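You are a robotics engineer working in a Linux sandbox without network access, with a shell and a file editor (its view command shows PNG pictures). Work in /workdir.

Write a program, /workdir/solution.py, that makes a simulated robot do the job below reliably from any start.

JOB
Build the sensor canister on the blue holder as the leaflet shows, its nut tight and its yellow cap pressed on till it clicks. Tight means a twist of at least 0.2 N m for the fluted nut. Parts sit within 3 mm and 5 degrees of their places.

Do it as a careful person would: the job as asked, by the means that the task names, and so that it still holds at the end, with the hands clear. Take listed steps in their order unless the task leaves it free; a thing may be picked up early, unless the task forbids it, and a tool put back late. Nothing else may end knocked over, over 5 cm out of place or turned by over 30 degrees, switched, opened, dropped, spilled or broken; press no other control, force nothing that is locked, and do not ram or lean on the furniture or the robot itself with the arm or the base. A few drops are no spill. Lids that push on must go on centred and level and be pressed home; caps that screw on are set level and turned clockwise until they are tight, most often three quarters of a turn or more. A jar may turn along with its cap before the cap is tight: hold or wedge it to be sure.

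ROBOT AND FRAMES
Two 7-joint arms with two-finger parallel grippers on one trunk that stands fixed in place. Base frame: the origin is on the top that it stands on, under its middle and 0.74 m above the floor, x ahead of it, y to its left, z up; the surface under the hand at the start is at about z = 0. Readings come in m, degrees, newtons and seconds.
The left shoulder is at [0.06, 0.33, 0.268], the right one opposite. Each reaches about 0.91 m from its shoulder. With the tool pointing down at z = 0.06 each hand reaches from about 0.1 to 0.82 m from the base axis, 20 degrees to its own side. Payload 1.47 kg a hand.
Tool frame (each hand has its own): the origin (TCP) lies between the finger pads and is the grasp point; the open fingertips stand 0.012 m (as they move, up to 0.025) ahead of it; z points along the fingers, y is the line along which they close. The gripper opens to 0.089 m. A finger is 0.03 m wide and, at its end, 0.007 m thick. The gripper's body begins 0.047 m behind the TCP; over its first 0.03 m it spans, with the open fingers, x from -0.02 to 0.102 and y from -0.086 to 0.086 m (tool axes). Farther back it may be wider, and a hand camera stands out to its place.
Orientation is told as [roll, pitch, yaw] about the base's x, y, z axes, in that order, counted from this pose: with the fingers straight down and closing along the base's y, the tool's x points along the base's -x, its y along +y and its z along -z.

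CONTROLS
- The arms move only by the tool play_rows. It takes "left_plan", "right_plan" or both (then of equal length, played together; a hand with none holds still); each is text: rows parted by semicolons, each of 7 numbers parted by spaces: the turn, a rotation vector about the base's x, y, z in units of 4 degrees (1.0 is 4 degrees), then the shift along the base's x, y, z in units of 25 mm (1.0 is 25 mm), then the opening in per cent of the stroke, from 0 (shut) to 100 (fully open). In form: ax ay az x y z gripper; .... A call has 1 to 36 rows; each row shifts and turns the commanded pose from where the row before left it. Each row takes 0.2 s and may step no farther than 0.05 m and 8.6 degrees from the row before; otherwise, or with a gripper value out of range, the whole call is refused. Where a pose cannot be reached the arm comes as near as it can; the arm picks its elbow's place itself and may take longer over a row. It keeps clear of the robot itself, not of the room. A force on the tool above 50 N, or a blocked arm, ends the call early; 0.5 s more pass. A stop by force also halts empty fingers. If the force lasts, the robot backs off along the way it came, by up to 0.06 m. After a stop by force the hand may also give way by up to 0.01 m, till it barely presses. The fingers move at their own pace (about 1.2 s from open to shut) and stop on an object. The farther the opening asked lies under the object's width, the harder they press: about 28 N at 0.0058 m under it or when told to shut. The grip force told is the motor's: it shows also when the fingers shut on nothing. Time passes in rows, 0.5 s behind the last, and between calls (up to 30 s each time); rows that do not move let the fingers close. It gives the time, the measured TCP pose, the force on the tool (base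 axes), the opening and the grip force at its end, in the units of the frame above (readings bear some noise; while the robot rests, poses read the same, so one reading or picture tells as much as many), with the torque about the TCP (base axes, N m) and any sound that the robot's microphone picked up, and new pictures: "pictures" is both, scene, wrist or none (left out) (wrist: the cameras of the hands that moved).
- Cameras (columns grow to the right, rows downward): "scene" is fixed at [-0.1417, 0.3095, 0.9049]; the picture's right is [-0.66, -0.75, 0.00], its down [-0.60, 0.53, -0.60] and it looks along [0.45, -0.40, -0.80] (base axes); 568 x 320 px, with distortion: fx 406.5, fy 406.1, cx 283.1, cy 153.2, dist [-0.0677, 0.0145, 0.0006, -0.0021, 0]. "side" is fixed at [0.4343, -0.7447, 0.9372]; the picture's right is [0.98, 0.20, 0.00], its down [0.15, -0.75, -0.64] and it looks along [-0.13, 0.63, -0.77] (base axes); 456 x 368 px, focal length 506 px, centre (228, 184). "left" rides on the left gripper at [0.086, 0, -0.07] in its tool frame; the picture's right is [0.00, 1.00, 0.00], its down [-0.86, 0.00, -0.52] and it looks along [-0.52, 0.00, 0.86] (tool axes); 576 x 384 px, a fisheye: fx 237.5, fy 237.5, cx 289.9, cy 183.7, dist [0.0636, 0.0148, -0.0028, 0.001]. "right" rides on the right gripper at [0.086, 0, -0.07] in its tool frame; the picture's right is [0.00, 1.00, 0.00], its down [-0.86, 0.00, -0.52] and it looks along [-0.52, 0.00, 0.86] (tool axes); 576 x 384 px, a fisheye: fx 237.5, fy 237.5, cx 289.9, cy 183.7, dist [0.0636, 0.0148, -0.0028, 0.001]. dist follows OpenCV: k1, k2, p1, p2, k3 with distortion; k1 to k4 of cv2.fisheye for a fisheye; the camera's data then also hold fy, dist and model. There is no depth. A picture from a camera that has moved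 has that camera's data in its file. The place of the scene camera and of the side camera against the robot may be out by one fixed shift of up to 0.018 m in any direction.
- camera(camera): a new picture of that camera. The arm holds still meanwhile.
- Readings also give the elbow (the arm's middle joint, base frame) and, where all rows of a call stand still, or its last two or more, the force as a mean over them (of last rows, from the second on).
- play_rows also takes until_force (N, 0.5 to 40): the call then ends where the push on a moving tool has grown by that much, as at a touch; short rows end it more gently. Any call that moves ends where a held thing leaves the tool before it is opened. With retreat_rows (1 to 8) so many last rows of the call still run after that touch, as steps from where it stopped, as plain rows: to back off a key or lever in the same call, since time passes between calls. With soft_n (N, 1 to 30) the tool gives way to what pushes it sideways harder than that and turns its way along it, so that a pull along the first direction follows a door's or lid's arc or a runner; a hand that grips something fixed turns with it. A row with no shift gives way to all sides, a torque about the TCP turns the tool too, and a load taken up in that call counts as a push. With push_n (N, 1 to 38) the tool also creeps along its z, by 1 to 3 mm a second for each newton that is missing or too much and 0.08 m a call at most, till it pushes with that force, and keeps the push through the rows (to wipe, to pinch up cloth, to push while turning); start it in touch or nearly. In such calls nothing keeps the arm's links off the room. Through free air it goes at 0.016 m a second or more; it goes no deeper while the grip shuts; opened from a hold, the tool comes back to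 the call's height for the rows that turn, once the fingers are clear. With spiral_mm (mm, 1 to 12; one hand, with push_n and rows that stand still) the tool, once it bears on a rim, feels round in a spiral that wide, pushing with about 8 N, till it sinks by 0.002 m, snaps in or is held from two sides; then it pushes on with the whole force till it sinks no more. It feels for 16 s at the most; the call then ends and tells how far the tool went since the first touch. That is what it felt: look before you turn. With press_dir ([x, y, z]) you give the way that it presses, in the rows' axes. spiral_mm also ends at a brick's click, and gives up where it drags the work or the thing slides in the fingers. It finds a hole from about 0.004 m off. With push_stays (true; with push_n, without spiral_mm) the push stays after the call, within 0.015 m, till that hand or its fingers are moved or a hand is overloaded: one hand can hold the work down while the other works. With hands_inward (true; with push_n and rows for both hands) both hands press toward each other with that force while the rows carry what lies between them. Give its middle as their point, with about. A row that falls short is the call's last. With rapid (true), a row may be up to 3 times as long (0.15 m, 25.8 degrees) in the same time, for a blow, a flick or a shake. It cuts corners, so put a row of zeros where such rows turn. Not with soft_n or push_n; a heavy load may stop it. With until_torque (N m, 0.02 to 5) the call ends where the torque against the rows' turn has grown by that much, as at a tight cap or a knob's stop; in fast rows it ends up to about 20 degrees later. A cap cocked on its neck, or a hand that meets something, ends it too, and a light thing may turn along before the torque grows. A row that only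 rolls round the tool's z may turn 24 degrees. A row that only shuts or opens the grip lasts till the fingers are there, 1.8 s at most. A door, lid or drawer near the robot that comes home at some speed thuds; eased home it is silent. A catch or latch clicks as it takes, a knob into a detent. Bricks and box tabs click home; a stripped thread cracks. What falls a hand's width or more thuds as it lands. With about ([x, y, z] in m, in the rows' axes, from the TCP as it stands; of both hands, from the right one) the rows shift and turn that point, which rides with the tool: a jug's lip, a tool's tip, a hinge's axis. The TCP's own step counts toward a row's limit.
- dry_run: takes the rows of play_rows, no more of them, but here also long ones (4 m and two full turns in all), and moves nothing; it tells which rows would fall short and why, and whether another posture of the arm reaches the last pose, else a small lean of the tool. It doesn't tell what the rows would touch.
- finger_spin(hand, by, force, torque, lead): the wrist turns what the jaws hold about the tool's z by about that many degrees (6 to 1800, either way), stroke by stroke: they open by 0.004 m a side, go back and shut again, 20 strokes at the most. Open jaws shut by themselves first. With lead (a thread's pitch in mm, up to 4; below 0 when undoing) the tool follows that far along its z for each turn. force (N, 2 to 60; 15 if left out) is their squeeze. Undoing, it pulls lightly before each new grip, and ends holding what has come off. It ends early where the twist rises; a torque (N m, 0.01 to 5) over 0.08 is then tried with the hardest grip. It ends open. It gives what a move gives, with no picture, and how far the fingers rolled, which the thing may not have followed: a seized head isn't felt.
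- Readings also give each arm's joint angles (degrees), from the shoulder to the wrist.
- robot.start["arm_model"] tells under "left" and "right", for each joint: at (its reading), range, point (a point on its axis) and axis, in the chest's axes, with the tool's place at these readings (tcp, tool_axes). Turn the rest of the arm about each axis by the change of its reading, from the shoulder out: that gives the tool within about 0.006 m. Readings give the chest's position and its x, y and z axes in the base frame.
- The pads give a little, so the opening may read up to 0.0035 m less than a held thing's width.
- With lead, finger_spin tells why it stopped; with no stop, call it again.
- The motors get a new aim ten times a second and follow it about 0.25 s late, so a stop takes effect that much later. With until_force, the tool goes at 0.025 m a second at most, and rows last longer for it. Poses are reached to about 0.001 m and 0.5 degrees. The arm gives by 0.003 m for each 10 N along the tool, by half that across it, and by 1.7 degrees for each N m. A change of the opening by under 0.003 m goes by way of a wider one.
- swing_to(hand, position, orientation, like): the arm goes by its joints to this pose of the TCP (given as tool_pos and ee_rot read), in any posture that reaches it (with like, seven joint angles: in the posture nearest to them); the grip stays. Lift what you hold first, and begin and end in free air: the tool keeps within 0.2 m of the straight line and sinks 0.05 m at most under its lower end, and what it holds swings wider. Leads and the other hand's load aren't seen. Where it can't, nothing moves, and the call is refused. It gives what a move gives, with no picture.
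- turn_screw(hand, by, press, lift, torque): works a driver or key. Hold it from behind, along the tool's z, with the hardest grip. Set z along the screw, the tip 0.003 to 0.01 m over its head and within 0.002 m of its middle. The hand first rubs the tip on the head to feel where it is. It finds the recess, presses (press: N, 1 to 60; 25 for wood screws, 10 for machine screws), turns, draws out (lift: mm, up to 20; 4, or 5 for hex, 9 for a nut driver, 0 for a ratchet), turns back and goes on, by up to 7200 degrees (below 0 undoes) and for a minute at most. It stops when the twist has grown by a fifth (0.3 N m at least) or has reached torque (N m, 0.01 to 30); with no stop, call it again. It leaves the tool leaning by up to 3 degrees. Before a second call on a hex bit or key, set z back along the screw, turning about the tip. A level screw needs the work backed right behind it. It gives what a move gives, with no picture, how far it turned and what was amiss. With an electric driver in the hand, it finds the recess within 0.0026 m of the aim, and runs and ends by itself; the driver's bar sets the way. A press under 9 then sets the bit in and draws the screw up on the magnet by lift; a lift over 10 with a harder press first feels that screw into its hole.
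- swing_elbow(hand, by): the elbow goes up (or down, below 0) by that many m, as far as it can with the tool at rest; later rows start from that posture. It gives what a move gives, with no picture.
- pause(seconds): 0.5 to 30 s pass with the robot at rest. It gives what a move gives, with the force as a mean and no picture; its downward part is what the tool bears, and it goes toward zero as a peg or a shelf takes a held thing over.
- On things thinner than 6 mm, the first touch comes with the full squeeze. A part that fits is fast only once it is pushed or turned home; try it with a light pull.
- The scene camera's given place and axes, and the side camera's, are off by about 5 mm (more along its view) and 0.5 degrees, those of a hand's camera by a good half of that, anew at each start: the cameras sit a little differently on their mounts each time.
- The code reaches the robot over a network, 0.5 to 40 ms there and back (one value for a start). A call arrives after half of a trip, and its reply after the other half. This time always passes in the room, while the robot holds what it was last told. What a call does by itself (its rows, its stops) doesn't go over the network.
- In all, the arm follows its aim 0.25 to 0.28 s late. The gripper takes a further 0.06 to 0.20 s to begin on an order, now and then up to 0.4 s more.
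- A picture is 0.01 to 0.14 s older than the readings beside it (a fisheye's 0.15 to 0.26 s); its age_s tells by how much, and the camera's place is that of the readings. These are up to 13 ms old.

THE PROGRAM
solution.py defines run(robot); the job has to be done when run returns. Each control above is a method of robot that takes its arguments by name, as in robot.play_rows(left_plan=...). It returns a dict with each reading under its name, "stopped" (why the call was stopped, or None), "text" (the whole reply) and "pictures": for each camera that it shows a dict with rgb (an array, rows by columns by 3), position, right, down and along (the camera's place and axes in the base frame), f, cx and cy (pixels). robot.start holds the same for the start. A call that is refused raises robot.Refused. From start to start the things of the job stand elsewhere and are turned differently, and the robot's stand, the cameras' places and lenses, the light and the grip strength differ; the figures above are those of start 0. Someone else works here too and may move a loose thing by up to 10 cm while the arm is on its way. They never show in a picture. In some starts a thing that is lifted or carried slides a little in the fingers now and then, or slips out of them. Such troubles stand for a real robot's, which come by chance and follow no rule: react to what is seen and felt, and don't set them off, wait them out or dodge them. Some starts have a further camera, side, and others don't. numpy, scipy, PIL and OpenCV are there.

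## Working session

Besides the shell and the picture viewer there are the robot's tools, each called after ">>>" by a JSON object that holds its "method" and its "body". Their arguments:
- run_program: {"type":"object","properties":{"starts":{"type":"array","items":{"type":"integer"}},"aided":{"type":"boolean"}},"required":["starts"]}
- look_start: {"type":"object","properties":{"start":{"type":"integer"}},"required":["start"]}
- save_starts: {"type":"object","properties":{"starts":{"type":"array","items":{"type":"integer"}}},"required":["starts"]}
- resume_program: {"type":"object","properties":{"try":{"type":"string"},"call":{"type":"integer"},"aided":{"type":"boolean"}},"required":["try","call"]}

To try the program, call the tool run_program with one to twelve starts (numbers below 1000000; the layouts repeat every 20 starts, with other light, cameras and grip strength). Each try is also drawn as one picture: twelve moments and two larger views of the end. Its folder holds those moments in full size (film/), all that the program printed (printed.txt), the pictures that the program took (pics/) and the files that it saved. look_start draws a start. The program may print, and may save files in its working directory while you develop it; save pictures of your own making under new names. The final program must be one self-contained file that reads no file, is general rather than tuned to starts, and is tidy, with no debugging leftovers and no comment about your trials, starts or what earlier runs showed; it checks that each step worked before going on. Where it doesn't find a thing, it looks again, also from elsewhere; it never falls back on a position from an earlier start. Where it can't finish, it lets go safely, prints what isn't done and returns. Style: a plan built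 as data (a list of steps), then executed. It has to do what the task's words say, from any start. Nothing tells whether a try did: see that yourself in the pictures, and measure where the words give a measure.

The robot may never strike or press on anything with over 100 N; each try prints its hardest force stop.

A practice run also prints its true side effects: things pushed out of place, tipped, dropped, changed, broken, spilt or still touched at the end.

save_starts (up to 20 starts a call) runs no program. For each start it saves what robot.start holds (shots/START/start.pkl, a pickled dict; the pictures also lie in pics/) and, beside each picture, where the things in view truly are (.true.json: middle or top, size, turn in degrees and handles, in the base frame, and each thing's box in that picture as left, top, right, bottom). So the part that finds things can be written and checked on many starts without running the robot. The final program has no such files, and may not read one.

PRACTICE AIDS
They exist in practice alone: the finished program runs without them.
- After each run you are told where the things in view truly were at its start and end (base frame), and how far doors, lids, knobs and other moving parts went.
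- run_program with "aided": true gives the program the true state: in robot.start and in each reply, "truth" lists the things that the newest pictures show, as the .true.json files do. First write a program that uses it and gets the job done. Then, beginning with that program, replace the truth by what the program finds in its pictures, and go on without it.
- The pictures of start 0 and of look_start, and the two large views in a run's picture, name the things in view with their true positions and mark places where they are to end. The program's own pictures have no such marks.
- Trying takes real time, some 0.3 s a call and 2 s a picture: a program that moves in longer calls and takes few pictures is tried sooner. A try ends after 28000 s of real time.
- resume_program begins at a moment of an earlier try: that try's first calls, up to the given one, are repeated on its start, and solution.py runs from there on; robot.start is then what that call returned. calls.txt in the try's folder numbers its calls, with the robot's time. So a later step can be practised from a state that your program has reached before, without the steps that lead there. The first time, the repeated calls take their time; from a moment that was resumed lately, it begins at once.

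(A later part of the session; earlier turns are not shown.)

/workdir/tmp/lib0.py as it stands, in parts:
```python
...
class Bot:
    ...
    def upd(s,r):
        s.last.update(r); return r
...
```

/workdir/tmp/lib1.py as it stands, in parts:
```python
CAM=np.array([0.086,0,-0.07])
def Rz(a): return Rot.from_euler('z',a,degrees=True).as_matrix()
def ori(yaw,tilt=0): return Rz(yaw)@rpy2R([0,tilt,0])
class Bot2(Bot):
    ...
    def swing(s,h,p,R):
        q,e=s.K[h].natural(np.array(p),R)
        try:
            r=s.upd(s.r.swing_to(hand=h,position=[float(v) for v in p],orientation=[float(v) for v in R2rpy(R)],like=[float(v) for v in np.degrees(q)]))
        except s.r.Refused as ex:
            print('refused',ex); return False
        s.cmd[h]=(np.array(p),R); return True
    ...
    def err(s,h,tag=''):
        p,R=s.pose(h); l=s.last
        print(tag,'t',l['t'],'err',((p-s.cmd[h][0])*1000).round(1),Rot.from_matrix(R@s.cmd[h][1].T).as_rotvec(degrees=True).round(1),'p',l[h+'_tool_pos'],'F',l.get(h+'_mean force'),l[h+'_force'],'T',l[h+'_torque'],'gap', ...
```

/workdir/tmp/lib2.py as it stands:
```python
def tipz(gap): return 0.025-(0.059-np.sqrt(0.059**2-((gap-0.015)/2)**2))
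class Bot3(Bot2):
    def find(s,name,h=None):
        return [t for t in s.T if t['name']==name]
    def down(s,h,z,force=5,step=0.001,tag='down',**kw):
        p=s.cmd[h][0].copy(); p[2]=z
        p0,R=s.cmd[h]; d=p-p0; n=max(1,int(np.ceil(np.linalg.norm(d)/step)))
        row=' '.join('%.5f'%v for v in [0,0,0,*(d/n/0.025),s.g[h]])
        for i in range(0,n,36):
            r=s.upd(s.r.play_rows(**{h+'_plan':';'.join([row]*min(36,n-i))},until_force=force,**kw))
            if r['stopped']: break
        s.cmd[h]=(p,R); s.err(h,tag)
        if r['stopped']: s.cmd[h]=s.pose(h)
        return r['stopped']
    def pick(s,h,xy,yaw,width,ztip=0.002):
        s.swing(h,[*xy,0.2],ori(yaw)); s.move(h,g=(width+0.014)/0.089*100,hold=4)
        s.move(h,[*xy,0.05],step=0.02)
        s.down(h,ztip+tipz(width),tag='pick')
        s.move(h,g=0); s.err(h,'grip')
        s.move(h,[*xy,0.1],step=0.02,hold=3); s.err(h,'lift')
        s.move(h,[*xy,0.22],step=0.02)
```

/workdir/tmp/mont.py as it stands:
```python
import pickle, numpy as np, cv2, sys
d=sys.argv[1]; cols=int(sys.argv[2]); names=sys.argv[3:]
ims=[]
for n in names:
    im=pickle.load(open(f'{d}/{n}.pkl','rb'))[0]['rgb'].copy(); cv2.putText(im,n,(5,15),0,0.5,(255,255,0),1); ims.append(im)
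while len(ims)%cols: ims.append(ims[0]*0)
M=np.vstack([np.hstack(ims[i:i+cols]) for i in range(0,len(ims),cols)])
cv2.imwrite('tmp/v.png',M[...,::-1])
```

View /workdir/tmp/all_scene_0.png

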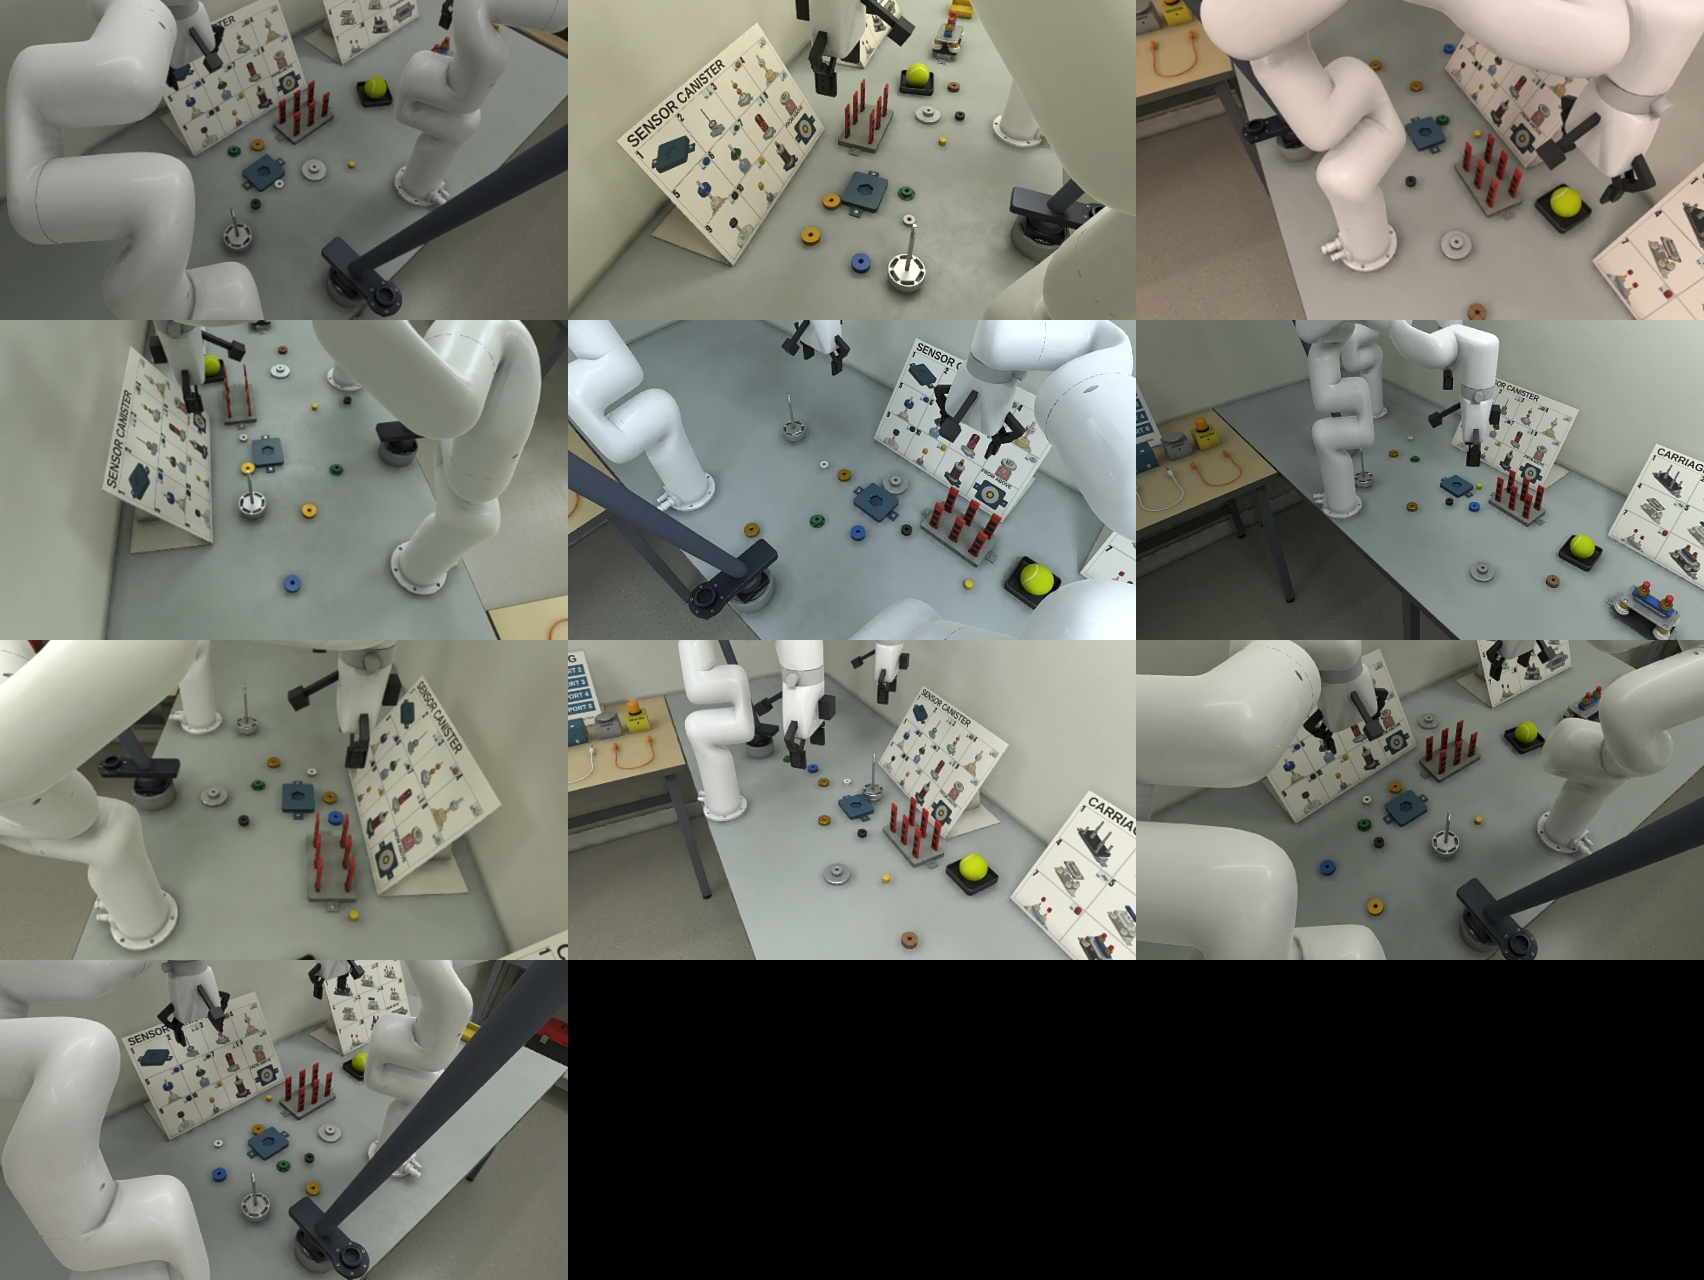

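```bash
cd /workdir; for r in runs/*; do echo $r $(tail -1 $r/calls.txt) $(stat -c %y $r/solution.py | cut -c12-19) $(stat -c %y $r/printed.txt | cut -c12-19) $(stat -c %y $r | cut -c12-19) pics $(ls $r/pics | wc -l); done; ls -la --time-style=full-iso runs/007_start4/*.pkl runs/005_start4/*.pkl| cut -c40-; grep -n "" runs/007_start4/calls.txt | grep camera; ps aux | head -20; nproc
```

```text
runs/002_start1 23:12:46 pics 8
runs/003_start2 24 21.2 s camera 23:14:19 23:15:13 23:15:22 pics 32
runs/004_start2 68 91.7 s camera 23:23:52 23:26:06 23:26:21 pics 42
runs/005_start4 94 117.0 s camera 23:30:20 23:33:41 23:33:59 pics 70
runs/006_start4 39 66.8 s camera 23:37:50 23:39:27 23:40:10 pics 14
runs/007_start4 117 316.5 s swing_to 23:42:01 23:50:58 23:51:31 pics 32
runs/008_start4 230 553.2 s camera 23:53:30 00:10:17 00:10:57 pics 44
runs/009_start4 273 646.5 s camera 00:13:23 00:22:31 00:24:32 pics 18
runs/010_start4 287 828.7 s camera 00:25:36 00:44:45 00:45:48 pics 16
runs/011_start4 341 917.8 s camera 00:47:05 01:00:02 01:02:13 pics 12
-21 23:33:43.941850104 +0000 runs/005_start4/g-90_8.pkl
-21 23:33:34.363431015 +0000 runs/005_start4/g135_8.pkl
-21 23:33:38.797003215 +0000 runs/005_start4/g180_8.pkl
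-21 23:33:27.310921393 +0000 runs/005_start4/g90_0.pkl
-21 23:33:11.487040889 +0000 runs/005_start4/g90_100.pkl
-21 23:33:17.097002467 +0000 runs/005_start4/g90_45.pkl
-21 23:33:22.129460683 +0000 runs/005_start4/g90_8.pkl
-21 23:30:35.458651476 +0000 runs/005_start4/l0.pkl
-21 23:30:41.079805437 +0000 runs/005_start4/l1.pkl
-21 23:31:33.389089829 +0000 runs/005_start4/l10.pkl
-21 23:31:38.429798634 +0000 runs/005_start4/l11.pkl
-21 23:30:46.895870374 +0000 runs/005_start4/l2.pkl
-21 23:30:53.243445711 +0000 runs/005_start4/l3.pkl
-21 23:31:00.017678462 +0000 runs/005_start4/l4.pkl
-21 23:31:05.596997935 +0000 runs/005_start4/l5.pkl
-21 23:31:11.073250076 +0000 runs/005_start4/l6.pkl
-21 23:31:15.160998265 +0000 runs/005_start4/l7.pkl
-21 23:31:20.596806810 +0000 runs/005_start4/l8.pkl
-21 23:31:25.752006476 +0000 runs/005_start4/l9.pkl
-21 23:31:54.147223992 +0000 runs/005_start4/r0.pkl
-21 23:32:04.233872127 +0000 runs/005_start4/r1.pkl
-21 23:32:51.514218353 +0000 runs/005_start4/r10.pkl
-21 23:32:57.197390454 +0000 runs/005_start4/r11.pkl
-21 23:32:08.779604862 +0000 runs/005_start4/r2.pkl
-21 23:32:13.820650708 +0000 runs/005_start4/r3.pkl
-21 23:32:18.787403331 +0000 runs/005_start4/r4.pkl
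-21 23:32:24.437215687 +0000 runs/005_start4/r5.pkl
-21 23:32:28.805193082 +0000 runs/005_start4/r6.pkl
-21 23:32:33.550210829 +0000 runs/005_start4/r7.pkl
-21 23:32:38.699863857 +0000 runs/005_start4/r8.pkl
-21 23:32:44.370205253 +0000 runs/005_start4/r9.pkl
-21 23:49:09.186989296 +0000 runs/007_start4/battery0.pkl
-21 23:50:18.640256696 +0000 runs/007_start4/board0.pkl
-21 23:45:42.446296005 +0000 runs/007_start4/disc0.pkl
-21 23:46:54.149340132 +0000 runs/007_start4/disc1.pkl
-21 23:44:48.376034275 +0000 runs/007_start4/footin.pkl
-21 23:44:18.371035952 +0000 runs/007_start4/footover.pkl
-21 23:48:00.837032925 +0000 runs/007_start4/spacer0.pkl
34:34 74.4 s camera
41:41 87.7 s camera
51:51 118.1 s camera
56:56 136.7 s camera
66:66 166.1 s camera
71:71 184.9 s camera
81:81 213.7 s camera
86:86 232.5 s camera
96:96 251.7 s camera
101:101 270.6 s camera
111:111 290.7 s camera
116:116 309.5 s camera
USER       PID %CPU %MEM    VSZ   RSS TTY      STAT START   TIME COMMAND
root         1  0.4  0.3  67152 12868 ?        S<Ll Dec21   0:35 /process_api --firecracker-init --addr 0.0.0.0:2024 --max-ws-buffer-size 32768 --block-local-connections --log-vsock-port 5002 --control-vsock-port 5001 --listen-vsock-port 2024 --tcp-readiness-only --auth-required
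root         2  0.0  0.0      0     0 ?        S    Dec21   0:00 [kthreadd]
root         3  0.0  0.0      0     0 ?        S    Dec21   0:00 [pool_workqueue_release]
root         4  0.0  0.0      0     0 ?        I<   Dec21   0:00 [kworker/R-rcu_gp]
root         5  0.0  0.0      0     0 ?        I<   Dec21   0:00 [kworker/R-sync_wq]
root         6  0.0  0.0      0     0 ?        I<   Dec21   0:00 [kworker/R-kvfree_rcu_reclaim]
root         7  0.0  0.0      0     0 ?        I<   Dec21   0:00 [kworker/R-slub_flushwq]
root         8  0.0  0.0      0     0 ?        I<   Dec21   0:00 [kworker/R-netns]
root        10  0.0  0.0      0     0 ?        I<   Dec21   0:00 [kworker/0:0H-kblockd]
root        13  0.0  0.0      0     0 ?        I<   Dec21   0:00 [kworker/R-mm_percpu_wq]
root        14  0.0  0.0      0     0 ?        S    Dec21   0:00 [ksoftirqd/0]
root        15  0.0  0.0      0     0 ?        I    Dec21   0:01 [rcu_preempt]
root        16  0.0  0.0      0     0 ?        S    Dec21   0:00 [rcu_exp_par_gp_kthread_worker/0]
root        17  0.0  0.0      0     0 ?        S    Dec21   0:00 [rcu_exp_gp_kthread_worker]
root        18  0.0  0.0      0     0 ?        S    Dec21   0:00 [migration/0]
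root        19  0.0  0.0      0     0 ?        I<   Dec21   0:00 [kworker/R-vmap_drain]
root        20  0.0  0.0      0     0 ?        I<   Dec21   0:00 [kworker/R-vmap_drain_helpers]
root        21  0.0  0.0      0     0 ?        S    Dec21   0:00 [cpuhp/0]
root        22  0.0  0.0      0     0 ?        S    Dec21   0:00 [cpuhp/1]
2tail: cannot open 'runs/002_start1/calls.txt' for reading: No such file or directory
stat: cannot statx 'runs/002_start1/solution.py': No such file or directory
stat: cannot statx 'runs/002_start1/printed.txt': No such file or directory
```

```bash
cd /workdir
cat > tmp/exp.py <<'E'
def run(robot):
    import time
    t0=time.time()
    b=Bot3(robot); T={}
    def note(r):
        for t in r.get('truth',[]): T[(t['name'],tuple(t['centre']))]=t
    note(robot.start)
    st=[t for t in T.values() if 'stave' in t['name']]
    a=np.radians(st[0]['yaw']+90); c=np.mean([t['centre'] for t in st],0)
    H=np.array([c[0],c[1],0])+Rz(np.degrees(a))@[-0.065,0.205,0]
    base={'left':np.array([0.06,0.33]),'right':np.array([0.06,-0.33])}
    def shot(h,name):
        r=robot.camera(camera=h); note(r); b.upd(r)
        pickle.dump((r['pictures'][h],{k:v for k,v in b.last.items() if k not in('pictures',)}),open(name+'.pkl','wb'))
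    def over(h,name,x,y,z,tilt,dyaw=0):
        d=np.array([x,y])-base[h]; R=ori(np.degrees(np.arctan2(d[1],d[0]))+180+dyaw,tilt)
        if b.swing(h,np.array([x,y,z])-R@CAM,R): b.err(h,name); shot(h,name)
    def near(h,name,dyaw,tilt,z,ang,side):
        d=H[:2]-base[h]; R=ori(np.degrees(np.arctan2(d[1],d[0]))+180+dyaw,tilt)
        aa=np.radians(31.2+ang); v=R@np.array([-np.sin(aa),np.tan(np.radians(side)),np.cos(aa)])
        zc=z+(R@CAM)[2]; p=H-v*zc/-v[2]-R@CAM
        if b.swing(h,p,R): b.err(h,name); shot(h,name)
    over('right','R1',0.47,-0.46,0.43,20)
    over('left','L1',0.33,-0.03,0.43,20)
    for i,v in enumerate([(0,10,0.2,-15,0),(90,0,0.2,-25,20),(-90,0,0.2,-5,-20)]): near('left','LN%d'%i,*v)
    over('left','L2',0.36,0.2,0.43,10)
    over('right','R2',0.47,-0.22,0.43,25)
    over('right','R3',0.26,-0.07,0.43,10)
    for i,v in enumerate([(0,10,0.2,-15,0),(90,0,0.2,-25,20),(-90,0,0.2,-5,-20)]): near('right','RN%d'%i,*v)
    pickle.dump((list(T.values()),H,a),open('truth.pkl','wb'))
    print('wall',t0,time.time()-t0)
E
cat tmp/lib0.py tmp/kin.py tmp/lib1.py tmp/lib2.py tmp/exp.py > solution.py
```

```text
(no output)
```

>>> {"method": "run_program", "body": {"starts": [0,3,8,18], "aided": true}}

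```text
start 0: the program ran to its end; ended at 29 s after 22 calls; force stops 0; side effects: none; picture: runs/012_start0/film.png
truly, at the start (base frame, m): canister foot middle [0.249, 0.117, 0.079], turned -76.0 degrees; ballast disc middle [0.44, -0.097, 0.006], turned -13.0 degrees; ballast disc middle [0.373, 0.219, 0.006], turned 161.0 degrees; nylon spacer middle [0.302, -0.057, 0.005], turned 74.0 degrees; ring battery middle [0.353, 0.287, 0.007], turned 125.0 degrees; logger board middle [0.469, -0.036, 0.006], turned 18.0 degrees; force stave middle [0.392, -0.2, 0.054], turned -90.0 degrees; force stave middle [0.392, -0.255, 0.054], turned -90.0 degrees; force stave middle [0.392, -0.31, 0.054], turned -90.0 degrees; force stave middle [0.452, -0.2, 0.054], turned -90.0 degrees; force stave middle [0.452, -0.255, 0.054], turned -90.0 degrees; force stave middle [0.452, -0.31, 0.054], turned -90.0 degrees; canister lid middle [0.275, -0.156, 0.012], turned 41.0 degrees; fluted nut middle [0.295, 0.027, 0.008], turned 121.0 degrees; marker cap middle [0.22, -0.243, 0.008], turned -171.0 degrees; thread cap middle [0.307, -0.703, 0.112], turned -90.0 degrees
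truly, at the end (base frame, m): canister foot middle [0.249, 0.117, 0.079], turned -76.0 degrees; ballast disc middle [0.44, -0.097, 0.006], turned -13.0 degrees; ballast disc middle [0.373, 0.219, 0.006], turned 161.0 degrees; nylon spacer middle [0.302, -0.057, 0.005], turned 74.0 degrees; ring battery middle [0.353, 0.287, 0.007], turned 125.0 degrees; logger board middle [0.469, -0.036, 0.006], turned 18.0 degrees; force stave middle [0.392, -0.2, 0.054], turned -90.0 degrees; force stave middle [0.392, -0.255, 0.054], turned -90.0 degrees; force stave middle [0.392, -0.31, 0.054], turned -90.0 degrees; force stave middle [0.452, -0.2, 0.054], turned -90.0 degrees; force stave middle [0.452, -0.255, 0.054], turned -90.0 degrees; force stave middle [0.452, -0.31, 0.054], turned -90.0 degrees; canister lid middle [0.275, -0.156, 0.012], turned 41.0 degrees; fluted nut middle [0.295, 0.027, 0.008], turned 121.0 degrees; marker cap middle [0.22, -0.243, 0.008], turned -171.0 degrees; leaflet middle [0.617, -0.153, 0.133], turned -91.0 degrees
R1 t 3.1 err [-0.4  0.3  0.1] [-0.  -0.1 -0.1] p [0.4154, -0.4425, 0.3349] F None [0.2, 0.0, -0.2] T [0.01, 0.02, 0.01] gap 0.0887 0.1 None []
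L1 t 6.6 err [-0.3  0.   0.5] [-0.  -0.1  0.2] p [0.2956, 0.0155, 0.3353] F None [-0.2, -0.4, -0.1] T [-0.02, 0.02, 0.0] gap 0.0889 0.0 None []
LN0 t 7.8 err [-0.  -0.6 -0.8] [ 0.2  0.1 -0.1] p [0.3313, -0.0177, 0.1992] F None [0.1, -0.4, -0.3] T [-0.01, 0.02, 0.01] gap 0.0889 0.0 None []
LN1 t 10.5 err [-0.2 -0.1 -0.1] [-0.2  0.1 -0. ] p [0.2513, -0.0071, 0.1999] F None [0.3, 0.3, 0.7] T [0.04, 0.02, -0.01] gap 0.0889 0.1 None []
LN2 t 14.8 err [ 0.2 -0.  -0.4] [ 0.   0.  -0.2] p [0.2528, 0.0074, 0.1996] F None [-0.7, -0.3, 0.4] T [0.0, -0.05, -0.01] gap 0.0889 0.1 None []
L2 t 17.1 err [-0.2  0.8 -0.3] [-0.1 -0.1  0.2] p [0.2932, 0.2296, 0.3458] F None [1.2, 0.3, -0.3] T [0.01, 0.0, 0.02] gap 0.0889 0.1 None []
R2 t 18.6 err [-0.2  0.5  0.2] [-0.   0.1 -0. ] p [0.4231, -0.232, 0.3304] F None [-1.2, 0.1, 1.0] T [0.03, -0.02, 0.0] gap 0.0887 0.0 None []
R3 t 20.1 err [-0.6  0.3  0.2] [-0.1 -0.4 -0. ] p [0.2152, -0.1272, 0.3463] F None [0.4, -0.3, -0.5] T [-0.02, 0.01, 0.01] gap 0.0887 0.0 None []
RN0 t 21.6 err [ 0.4 -0.2 -0.8] [ 0.   0.3 -0.1] p [0.3271, -0.0788, 0.1992] F None [0.6, -1.1, -0.6] T [0.03, 0.03, 0.0] gap 0.0887 0.0 None []
RN1 t 24.3 err [-0.1  0.  -0.1] [-0.  -0.1  0.1] p [0.3238, -0.159, 0.1999] F None [0.3, 0.1, -0.9] T [-0.01, -0.02, 0.01] gap 0.0887 0.0 None []
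RN2 t 28.5 err [-0.1  0.1 -0.4] [0.  0.  0.1] p [0.3093, -0.1591, 0.1996] F None [0.6, -0.7, -0.7] T [-0.02, 0.0, 0.01] gap 0.0887 0.0 None []
wall 1797901845.2126815 77.58268094062805

start 3: the program ran to its end; ended at 29 s after 22 calls; force stops 0; side effects: none; picture: runs/012_start3/film.png
truly, at the start (base frame, m): canister foot middle [0.415, 0.118, 0.079], turned -159.0 degrees; ballast disc middle [0.417, 0.0, 0.006], turned 49.0 degrees; ballast disc middle [0.279, 0.15, 0.006], turned 150.0 degrees; nylon spacer middle [0.419, -0.114, 0.005], turned 36.0 degrees; ring battery middle [0.349, 0.324, 0.007], turned -32.0 degrees; logger board middle [0.181, 0.033, 0.006], turned -18.0 degrees; force stave middle [0.392, -0.2, 0.054], turned -90.0 degrees; force stave middle [0.392, -0.255, 0.054], turned -90.0 degrees; force stave middle [0.392, -0.31, 0.054], turned -90.0 degrees; force stave middle [0.452, -0.2, 0.054], turned -90.0 degrees; force stave middle [0.452, -0.255, 0.054], turned -90.0 degrees; force stave middle [0.452, -0.31, 0.054], turned -90.0 degrees; canister lid middle [0.272, -0.394, 0.012], turned 141.0 degrees; fluted nut middle [0.085, -0.22, 0.008], turned -43.0 degrees; marker cap middle [0.192, -0.207, 0.008], turned -42.0 degrees; tennis ball middle [0.503, -0.421, 0.037], turned -82.0 degrees
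truly, at the end (base frame, m): canister foot middle [0.415, 0.118, 0.079], turned -159.0 degrees; ballast disc middle [0.417, 0.0, 0.006], turned 49.0 degrees; ballast disc middle [0.279, 0.15, 0.006], turned 150.0 degrees; nylon spacer middle [0.419, -0.114, 0.005], turned 36.0 degrees; ring battery middle [0.349, 0.324, 0.007], turned -32.0 degrees; logger board middle [0.181, 0.033, 0.006], turned -18.0 degrees; force stave middle [0.392, -0.2, 0.054], turned -90.0 degrees; force stave middle [0.392, -0.255, 0.054], turned -90.0 degrees; force stave middle [0.392, -0.31, 0.054], turned -90.0 degrees; force stave middle [0.452, -0.2, 0.054], turned -90.0 degrees; force stave middle [0.452, -0.255, 0.054], turned -90.0 degrees; force stave middle [0.452, -0.31, 0.054], turned -90.0 degrees; canister lid middle [0.272, -0.394, 0.012], turned 141.0 degrees; fluted nut middle [0.085, -0.22, 0.008], turned -43.0 degrees; marker cap middle [0.192, -0.207, 0.008], turned -42.0 degrees; leaflet middle [0.612, -0.01, 0.133], turned -91.0 degrees
R1 t 3.7 err [-0.1  0.   0.3] [-0.1  0.1  0.2] p [0.4157, -0.4428, 0.3351] F None [1.1, 0.0, -0.1] T [0.0, 0.0, 0.03] gap 0.0888 0.1 None []
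L1 t 7.1 err [ 0.2  0.1 -0.3] [-0.  -0.   0.1] p [0.2961, 0.0156, 0.3345] F None [-0.7, 0.1, 0.1] T [0.0, -0.06, 0.02] gap 0.0886 0.0 None []
LN0 t 8.3 err [-0.1  0.2 -0.8] [-0.  -0.  -0.1] p [0.3312, -0.0169, 0.1992] F None [0.1, -0.3, -0.6] T [0.0, -0.01, 0.01] gap 0.0886 0.1 None []
LN1 t 11.0 err [-0.3 -0.2  0.1] [ 0.1 -0.  -0. ] p [0.2512, -0.0072, 0.2001] F None [0.1, -0.2, -0.4] T [-0.02, 0.0, 0.02] gap 0.0886 0.0 None []
LN2 t 15.3 err [ 0.3 -0.1 -0.3] [-0.1  0.   0.1] p [0.2529, 0.0073, 0.1997] F None [0.0, -0.1, 0.0] T [-0.02, 0.02, -0.03] gap 0.0886 0.1 None []
L2 t 17.6 err [-0.1  0.6 -0.6] [-0.4 -0.1  0.2] p [0.2933, 0.2294, 0.3455] F None [-0.5, 0.0, -0.2] T [-0.04, -0.02, -0.02] gap 0.0886 0.1 None []
R2 t 19.0 err [ 0.   0.6 -0.7] [ 0. -0. -0.] p [0.4233, -0.2319, 0.3295] F None [0.0, -0.1, -0.3] T [-0.04, 0.02, 0.01] gap 0.0888 0.1 None []
R3 t 20.5 err [-0.6  0.2  0.2] [-0.1 -0.4 -0.1] p [0.2152, -0.1273, 0.3463] F None [-0.5, 0.6, 0.2] T [-0.02, -0.02, -0.03] gap 0.0888 0.0 None []
RN0 t 21.9 err [0.3 0.  0.5] [-0.2  0.1 -0. ] p [0.327, -0.0786, 0.2005] F None [0.1, -0.7, 0.2] T [-0.01, 0.05, 0.01] gap 0.0888 0.1 None []
RN1 t 24.6 err [ 0.3 -0.5 -0.2] [-0.1 -0.1 -0. ] p [0.3242, -0.1595, 0.1998] F None [-0.2, 0.0, 0.2] T [-0.02, -0.01, -0.02] gap 0.0888 0.1 None []
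RN2 t 28.9 err [-0.1  0.4 -0.2] [0.  0.  0.2] p [0.3093, -0.1588, 0.1998] F None [0.4, -0.6, -0.8] T [-0.02, 0.0, -0.01] gap 0.0888 0.0 None []
wall 1797901846.2421184 81.49751091003418

start 8: the program ran to its end; ended at 29 s after 22 calls; force stops 0; side effects: none; picture: runs/012_start8/film.png
truly, at the start (base frame, m): canister foot middle [0.205, -0.061, 0.079], turned 148.0 degrees; ballast disc middle [0.177, 0.161, 0.006], turned 113.0 degrees; ballast disc middle [0.432, -0.067, 0.006], turned 9.0 degrees; nylon spacer middle [0.441, 0.02, 0.005], turned 133.0 degrees; ring battery middle [0.325, 0.201, 0.007], turned 51.0 degrees; logger board middle [0.38, 0.066, 0.006], turned -149.0 degrees; force stave middle [0.392, -0.2, 0.054], turned -90.0 degrees; force stave middle [0.392, -0.255, 0.054], turned -90.0 degrees; force stave middle [0.392, -0.31, 0.054], turned -90.0 degrees; force stave middle [0.452, -0.2, 0.054], turned -90.0 degrees; force stave middle [0.452, -0.255, 0.054], turned -90.0 degrees; force stave middle [0.452, -0.31, 0.054], turned -90.0 degrees; canister lid middle [0.592, -0.306, 0.012], turned -29.0 degrees; fluted nut middle [0.309, 0.066, 0.008], turned 146.0 degrees; marker cap middle [0.213, -0.178, 0.008], turned -141.0 degrees; tennis ball middle [0.351, -0.496, 0.037], turned -97.0 degrees
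truly, at the end (base frame, m): canister foot middle [0.205, -0.061, 0.079], turned 148.0 degrees; ballast disc middle [0.177, 0.161, 0.006], turned 113.0 degrees; ballast disc middle [0.432, -0.067, 0.006], turned 9.0 degrees; nylon spacer middle [0.441, 0.02, 0.005], turned 133.0 degrees; ring battery middle [0.325, 0.201, 0.007], turned 51.0 degrees; logger board middle [0.38, 0.066, 0.006], turned -149.0 degrees; force stave middle [0.392, -0.2, 0.054], turned -90.0 degrees; force stave middle [0.392, -0.255, 0.054], turned -90.0 degrees; force stave middle [0.392, -0.31, 0.054], turned -90.0 degrees; force stave middle [0.452, -0.2, 0.054], turned -90.0 degrees; force stave middle [0.452, -0.255, 0.054], turned -90.0 degrees; force stave middle [0.452, -0.31, 0.054], turned -90.0 degrees; canister lid middle [0.592, -0.306, 0.012], turned -29.0 degrees; fluted nut middle [0.309, 0.066, 0.008], turned 146.0 degrees; marker cap middle [0.213, -0.178, 0.008], turned -141.0 degrees; leaflet middle [0.602, 0.008, 0.133], turned -85.0 degrees
R1 t 3.7 err [-0.3  0.5 -0.1] [0.2 0.  0.4] p [0.4155, -0.4423, 0.3347] F None [0.4, 0.4, 0.4] T [-0.03, 0.0, 0.0] gap 0.0892 0.0 None []
L1 t 7.2 err [-0.2  0.5  0.4] [-0.1  0.2  0.1] p [0.2957, 0.016, 0.3352] F None [0.3, -0.2, -0.3] T [0.01, -0.02, 0.04] gap 0.0889 0.1 None []
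LN0 t 8.4 err [ 0.2  0.  -0.3] [ 0.1 -0.   0.1] p [0.3315, -0.0171, 0.1997] F None [1.1, -0.3, -0.2] T [0.02, -0.01, 0.0] gap 0.0889 0.1 None []
LN1 t 11.1 err [0.  0.4 0. ] [-0.2  0.1 -0. ] p [0.2515, -0.0066, 0.2] F None [0.6, 0.2, 0.6] T [0.02, -0.01, -0.01] gap 0.0889 0.0 None []
LN2 t 15.4 err [ 0.3 -0.1 -0.2] [0.  0.  0.1] p [0.2529, 0.0073, 0.1998] F None [-0.5, 0.8, -0.3] T [0.02, 0.01, 0.02] gap 0.0889 0.1 None []
L2 t 17.8 err [-0.2 -0.  -0.2] [-0.2 -0.2  0. ] p [0.2932, 0.2288, 0.3459] F None [-0.9, 0.0, 0.0] T [0.0, 0.01, 0.0] gap 0.0889 0.1 None []
R2 t 19.2 err [-0.4  0.6  0.1] [0.1 0.1 0. ] p [0.4229, -0.2319, 0.3303] F None [0.2, 0.9, -0.1] T [-0.02, -0.04, -0.02] gap 0.0892 0.0 None []
R3 t 20.7 err [ 0.  -0.1  0.4] [ 0.1 -0.3  0.1] p [0.2158, -0.1276, 0.3465] F None [0.2, 0.2, 0.1] T [0.0, 0.0, -0.05] gap 0.0892 0.0 None []
RN0 t 22.2 err [0.  0.3 0. ] [-0.1  0.1  0.1] p [0.3267, -0.0783, 0.2] F None [-0.2, 0.7, 0.7] T [0.01, 0.0, 0.0] gap 0.0892 0.1 None []
RN1 t 24.9 err [-0.2  0.   0.4] [-0.1 -0.2  0.1] p [0.3237, -0.159, 0.2004] F None [-0.2, 0.2, 0.8] T [0.0, -0.01, 0.0] gap 0.0892 0.0 None []
RN2 t 29.2 err [ 0.3 -0.3  0. ] [ 0.   0.  -0.2] p [0.3097, -0.1595, 0.2] F None [0.1, -0.8, -0.4] T [-0.04, -0.02, -0.02] gap 0.0892 0.1 None []
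wall 1797901847.8727076 78.70506000518799

start 18: the program ran to its end; ended at 30 s after 22 calls; force stops 0; side effects: none; picture: runs/012_start18/film.png
truly, at the start (base frame, m): canister foot middle [0.149, 0.114, 0.079], turned -35.0 degrees; ballast disc middle [0.303, 0.003, 0.006], turned 122.0 degrees; ballast disc middle [0.07, -0.215, 0.006], turned -86.0 degrees; nylon spacer middle [0.279, 0.076, 0.005], turned 132.0 degrees; ring battery middle [0.241, -0.204, 0.007], turned -89.0 degrees; logger board middle [0.191, -0.099, 0.006], turned 30.0 degrees; force stave middle [0.489, -0.218, 0.054], turned -45.0 degrees; force stave middle [0.528, -0.257, 0.054], turned -45.0 degrees; force stave middle [0.567, -0.295, 0.054], turned -45.0 degrees; force stave middle [0.532, -0.175, 0.054], turned -45.0 degrees; force stave middle [0.571, -0.214, 0.054], turned -45.0 degrees; force stave middle [0.61, -0.253, 0.054], turned -45.0 degrees; canister lid middle [0.375, -0.464, 0.012], turned -87.0 degrees; fluted nut middle [0.318, -0.238, 0.008], turned -73.0 degrees; marker cap middle [0.276, -0.153, 0.008], turned 23.0 degrees; leaflet middle [0.56, -0.002, 0.133], turned -47.0 degrees
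truly, at the end (base frame, m): canister foot middle [0.149, 0.114, 0.079], turned -35.0 degrees; ballast disc middle [0.303, 0.003, 0.006], turned 122.0 degrees; ballast disc middle [0.07, -0.215, 0.006], turned -86.0 degrees; nylon spacer middle [0.279, 0.076, 0.005], turned 132.0 degrees; ring battery middle [0.241, -0.204, 0.007], turned -89.0 degrees; logger board middle [0.191, -0.099, 0.006], turned 30.0 degrees; force stave middle [0.489, -0.218, 0.054], turned -45.0 degrees; force stave middle [0.528, -0.257, 0.054], turned -45.0 degrees; force stave middle [0.567, -0.295, 0.054], turned -45.0 degrees; force stave middle [0.532, -0.175, 0.054], turned -45.0 degrees; force stave middle [0.571, -0.214, 0.054], turned -45.0 degrees; force stave middle [0.61, -0.253, 0.054], turned -45.0 degrees; canister lid middle [0.375, -0.464, 0.012], turned -87.0 degrees; fluted nut middle [0.318, -0.238, 0.008], turned -73.0 degrees; marker cap middle [0.276, -0.153, 0.008], turned 23.0 degrees; leaflet middle [0.56, -0.002, 0.133], turned -47.0 degrees
R1 t 3.8 err [-0.2  0.1  0.2] [ 0.  -0.   0.1] p [0.4156, -0.4427, 0.335] F None [0.3, -0.8, 0.5] T [0.03, -0.02, -0.01] gap 0.0888 0.0 None []
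L1 t 7.2 err [ 0.2  0.4 -0.2] [-0.  -0.1 -0. ] p [0.2961, 0.0159, 0.3346] F None [0.1, -0.8, 0.4] T [0.02, 0.0, 0.01] gap 0.0889 0.1 None []
LN0 t 8.7 err [-0.1 -0.3  0.2] [0.1 0.3 0. ] p [0.336, -0.1015, 0.2002] F None [0.7, 0.4, -0.5] T [0.0, 0.02, -0.04] gap 0.0889 0.0 None []
LN1 t 11.4 err [-0.2 -0.3  0. ] [ 0.3 -0.1 -0. ] p [0.2574, -0.0839, 0.2] F None [-0.4, 0.5, -0.6] T [0.01, 0.01, 0.0] gap 0.0889 0.2 None []
LN2 t 15.7 err [-0.3  0.1  0.5] [-0.1 -0.2  0.2] p [0.2598, -0.0693, 0.2005] F None [-0.1, -0.5, -0.6] T [-0.01, -0.02, 0.02] gap 0.0889 0.1 None []
L2 t 18.1 err [-0.2  0.6  0.4] [ 0.1 -0.   0.1] p [0.2932, 0.2294, 0.3465] F None [-0.4, 0.7, -0.2] T [0.0, 0.0, -0.01] gap 0.0889 0.1 None []
R2 t 19.6 err [ 0.   0.  -0.4] [-0.1 -0.1 -0.1] p [0.4233, -0.2325, 0.3298] F None [0.2, 0.6, 0.9] T [0.01, 0.01, 0.01] gap 0.0888 0.1 None []
R3 t 21.1 err [-0.8  0.3  0.3] [ 0.1 -0.4 -0.1] p [0.215, -0.1272, 0.3464] F None [0.2, 0.1, 1.2] T [-0.02, 0.01, 0.01] gap 0.0888 0.0 None []
RN0 t 22.5 err [-0.1 -0.2 -0.1] [-0.1  0.1  0. ] p [0.3235, -0.1592, 0.1999] F None [0.2, -0.4, -1.2] T [0.01, 0.0, 0.01] gap 0.0888 0.1 None []
RN1 t 25.2 err [-0.4  0.2  0.1] [ 0.1 -0.1 -0.1] p [0.3061, -0.2375, 0.2001] F None [0.1, 1.0, 0.1] T [0.02, -0.01, 0.01] gap 0.0888 0.1 None []
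RN2 t 29.5 err [ 0.1 -0.1  0. ] [0. 0. 0.] p [0.2923, -0.2353, 0.2] F None [0.1, 0.2, 0.4] T [0.02, 0.03, 0.01] gap 0.0888 0.1 None []
wall 1797901846.3770652 78.76858735084534
```

```bash
cd /workdir; ls runs; grep wall runs/*/printed.txt
```

```text
002_start1
003_start2
004_start2
005_start4
006_start4
007_start4
008_start4
009_start4
010_start4
011_start4
012_start0
012_start18
012_start3
012_start8
runs/012_start0/printed.txt:wall 1797901845.2126815 77.58268094062805
runs/012_start18/printed.txt:wall 1797901846.3770652 78.76858735084534
runs/012_start3/printed.txt:wall 1797901846.2421184 81.49751091003418
runs/012_start8/printed.txt:wall 1797901847.8727076 78.70506000518799
```

```bash
cd /workdir; python tmp/mont.py runs/012_start18 3 R1 R2 R3 L1 L2 LN0 RN0 RN1 RN2
```

```text
(no output)
```

View /workdir/tmp/v.png

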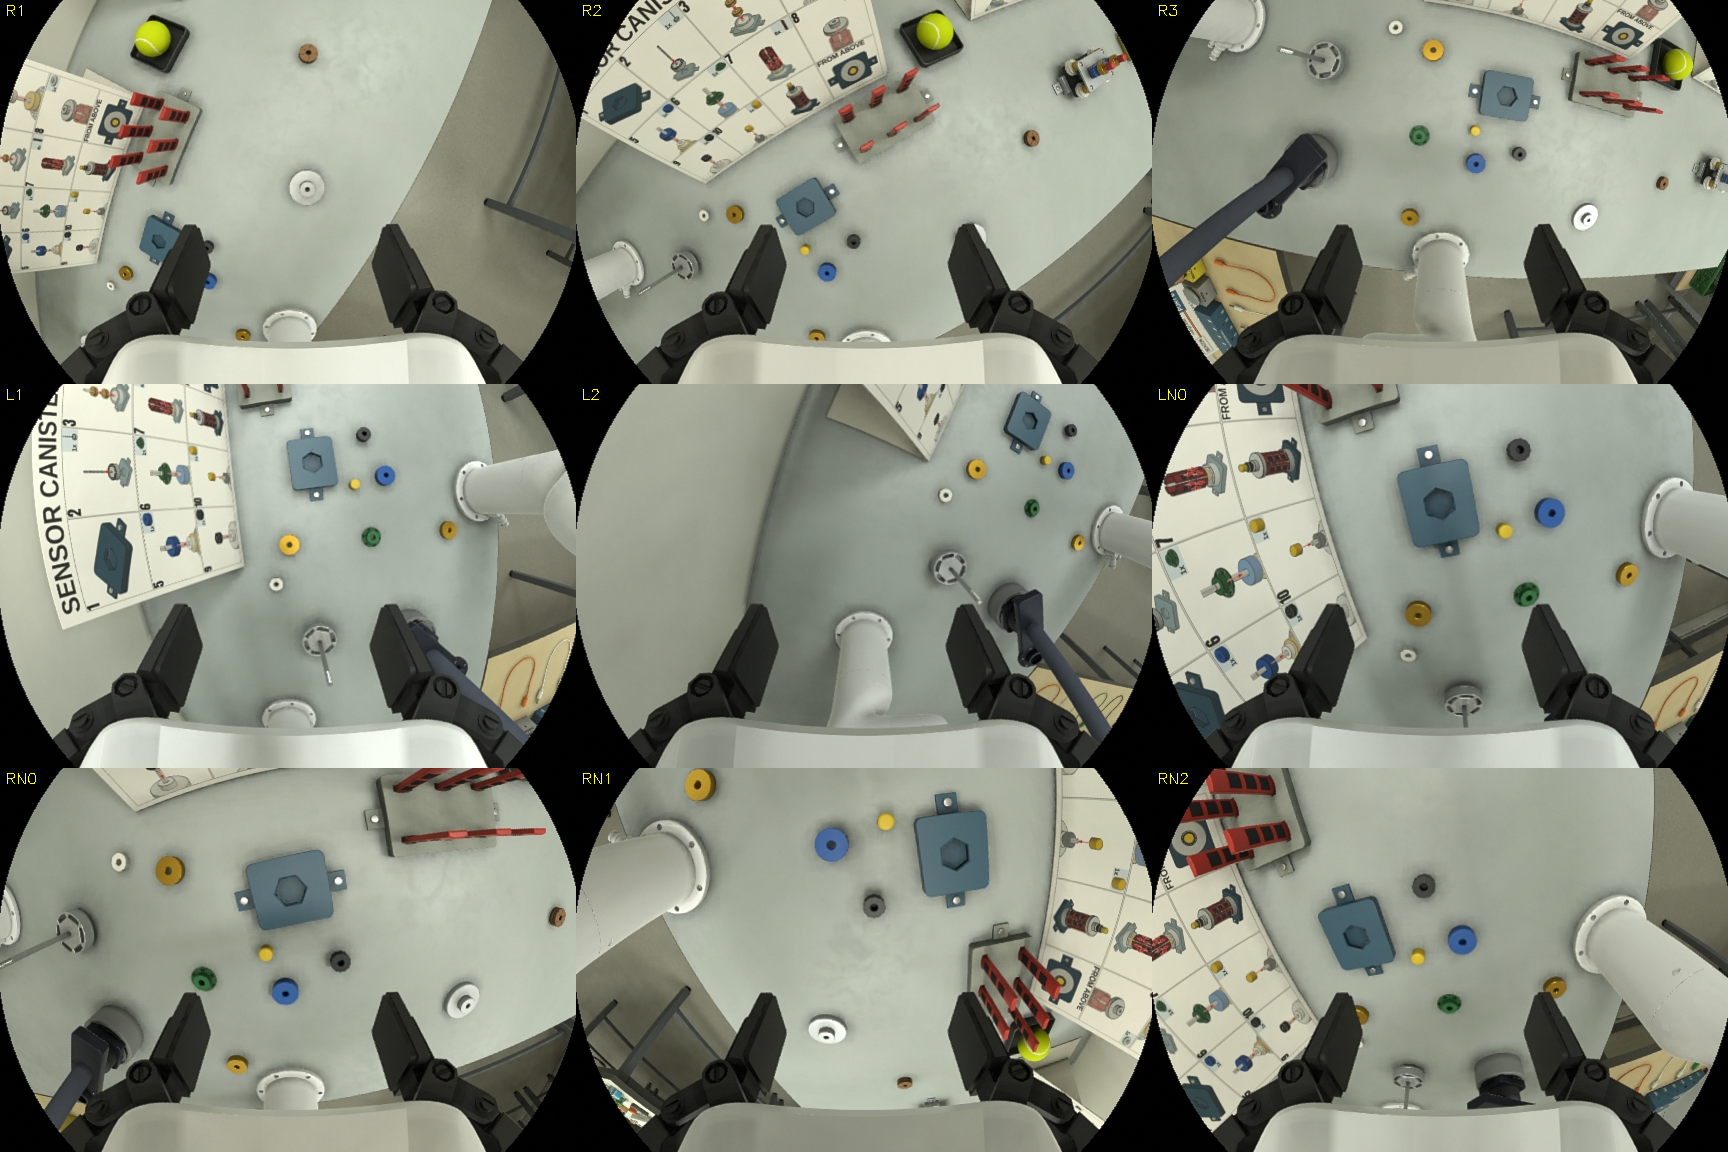

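```bash
cd /workdir; sed -i 's/b.err(h,name); shot/shot/' tmp/exp.py; cat tmp/lib0.py tmp/kin.py tmp/lib1.py tmp/lib2.py tmp/exp.py > solution.py; (for i in $(seq 1 12); do sleep 15; free -m | sed -n 2p; uptime; done > tmp/load.txt 2>&1 &)
```

```text
(no output)
```

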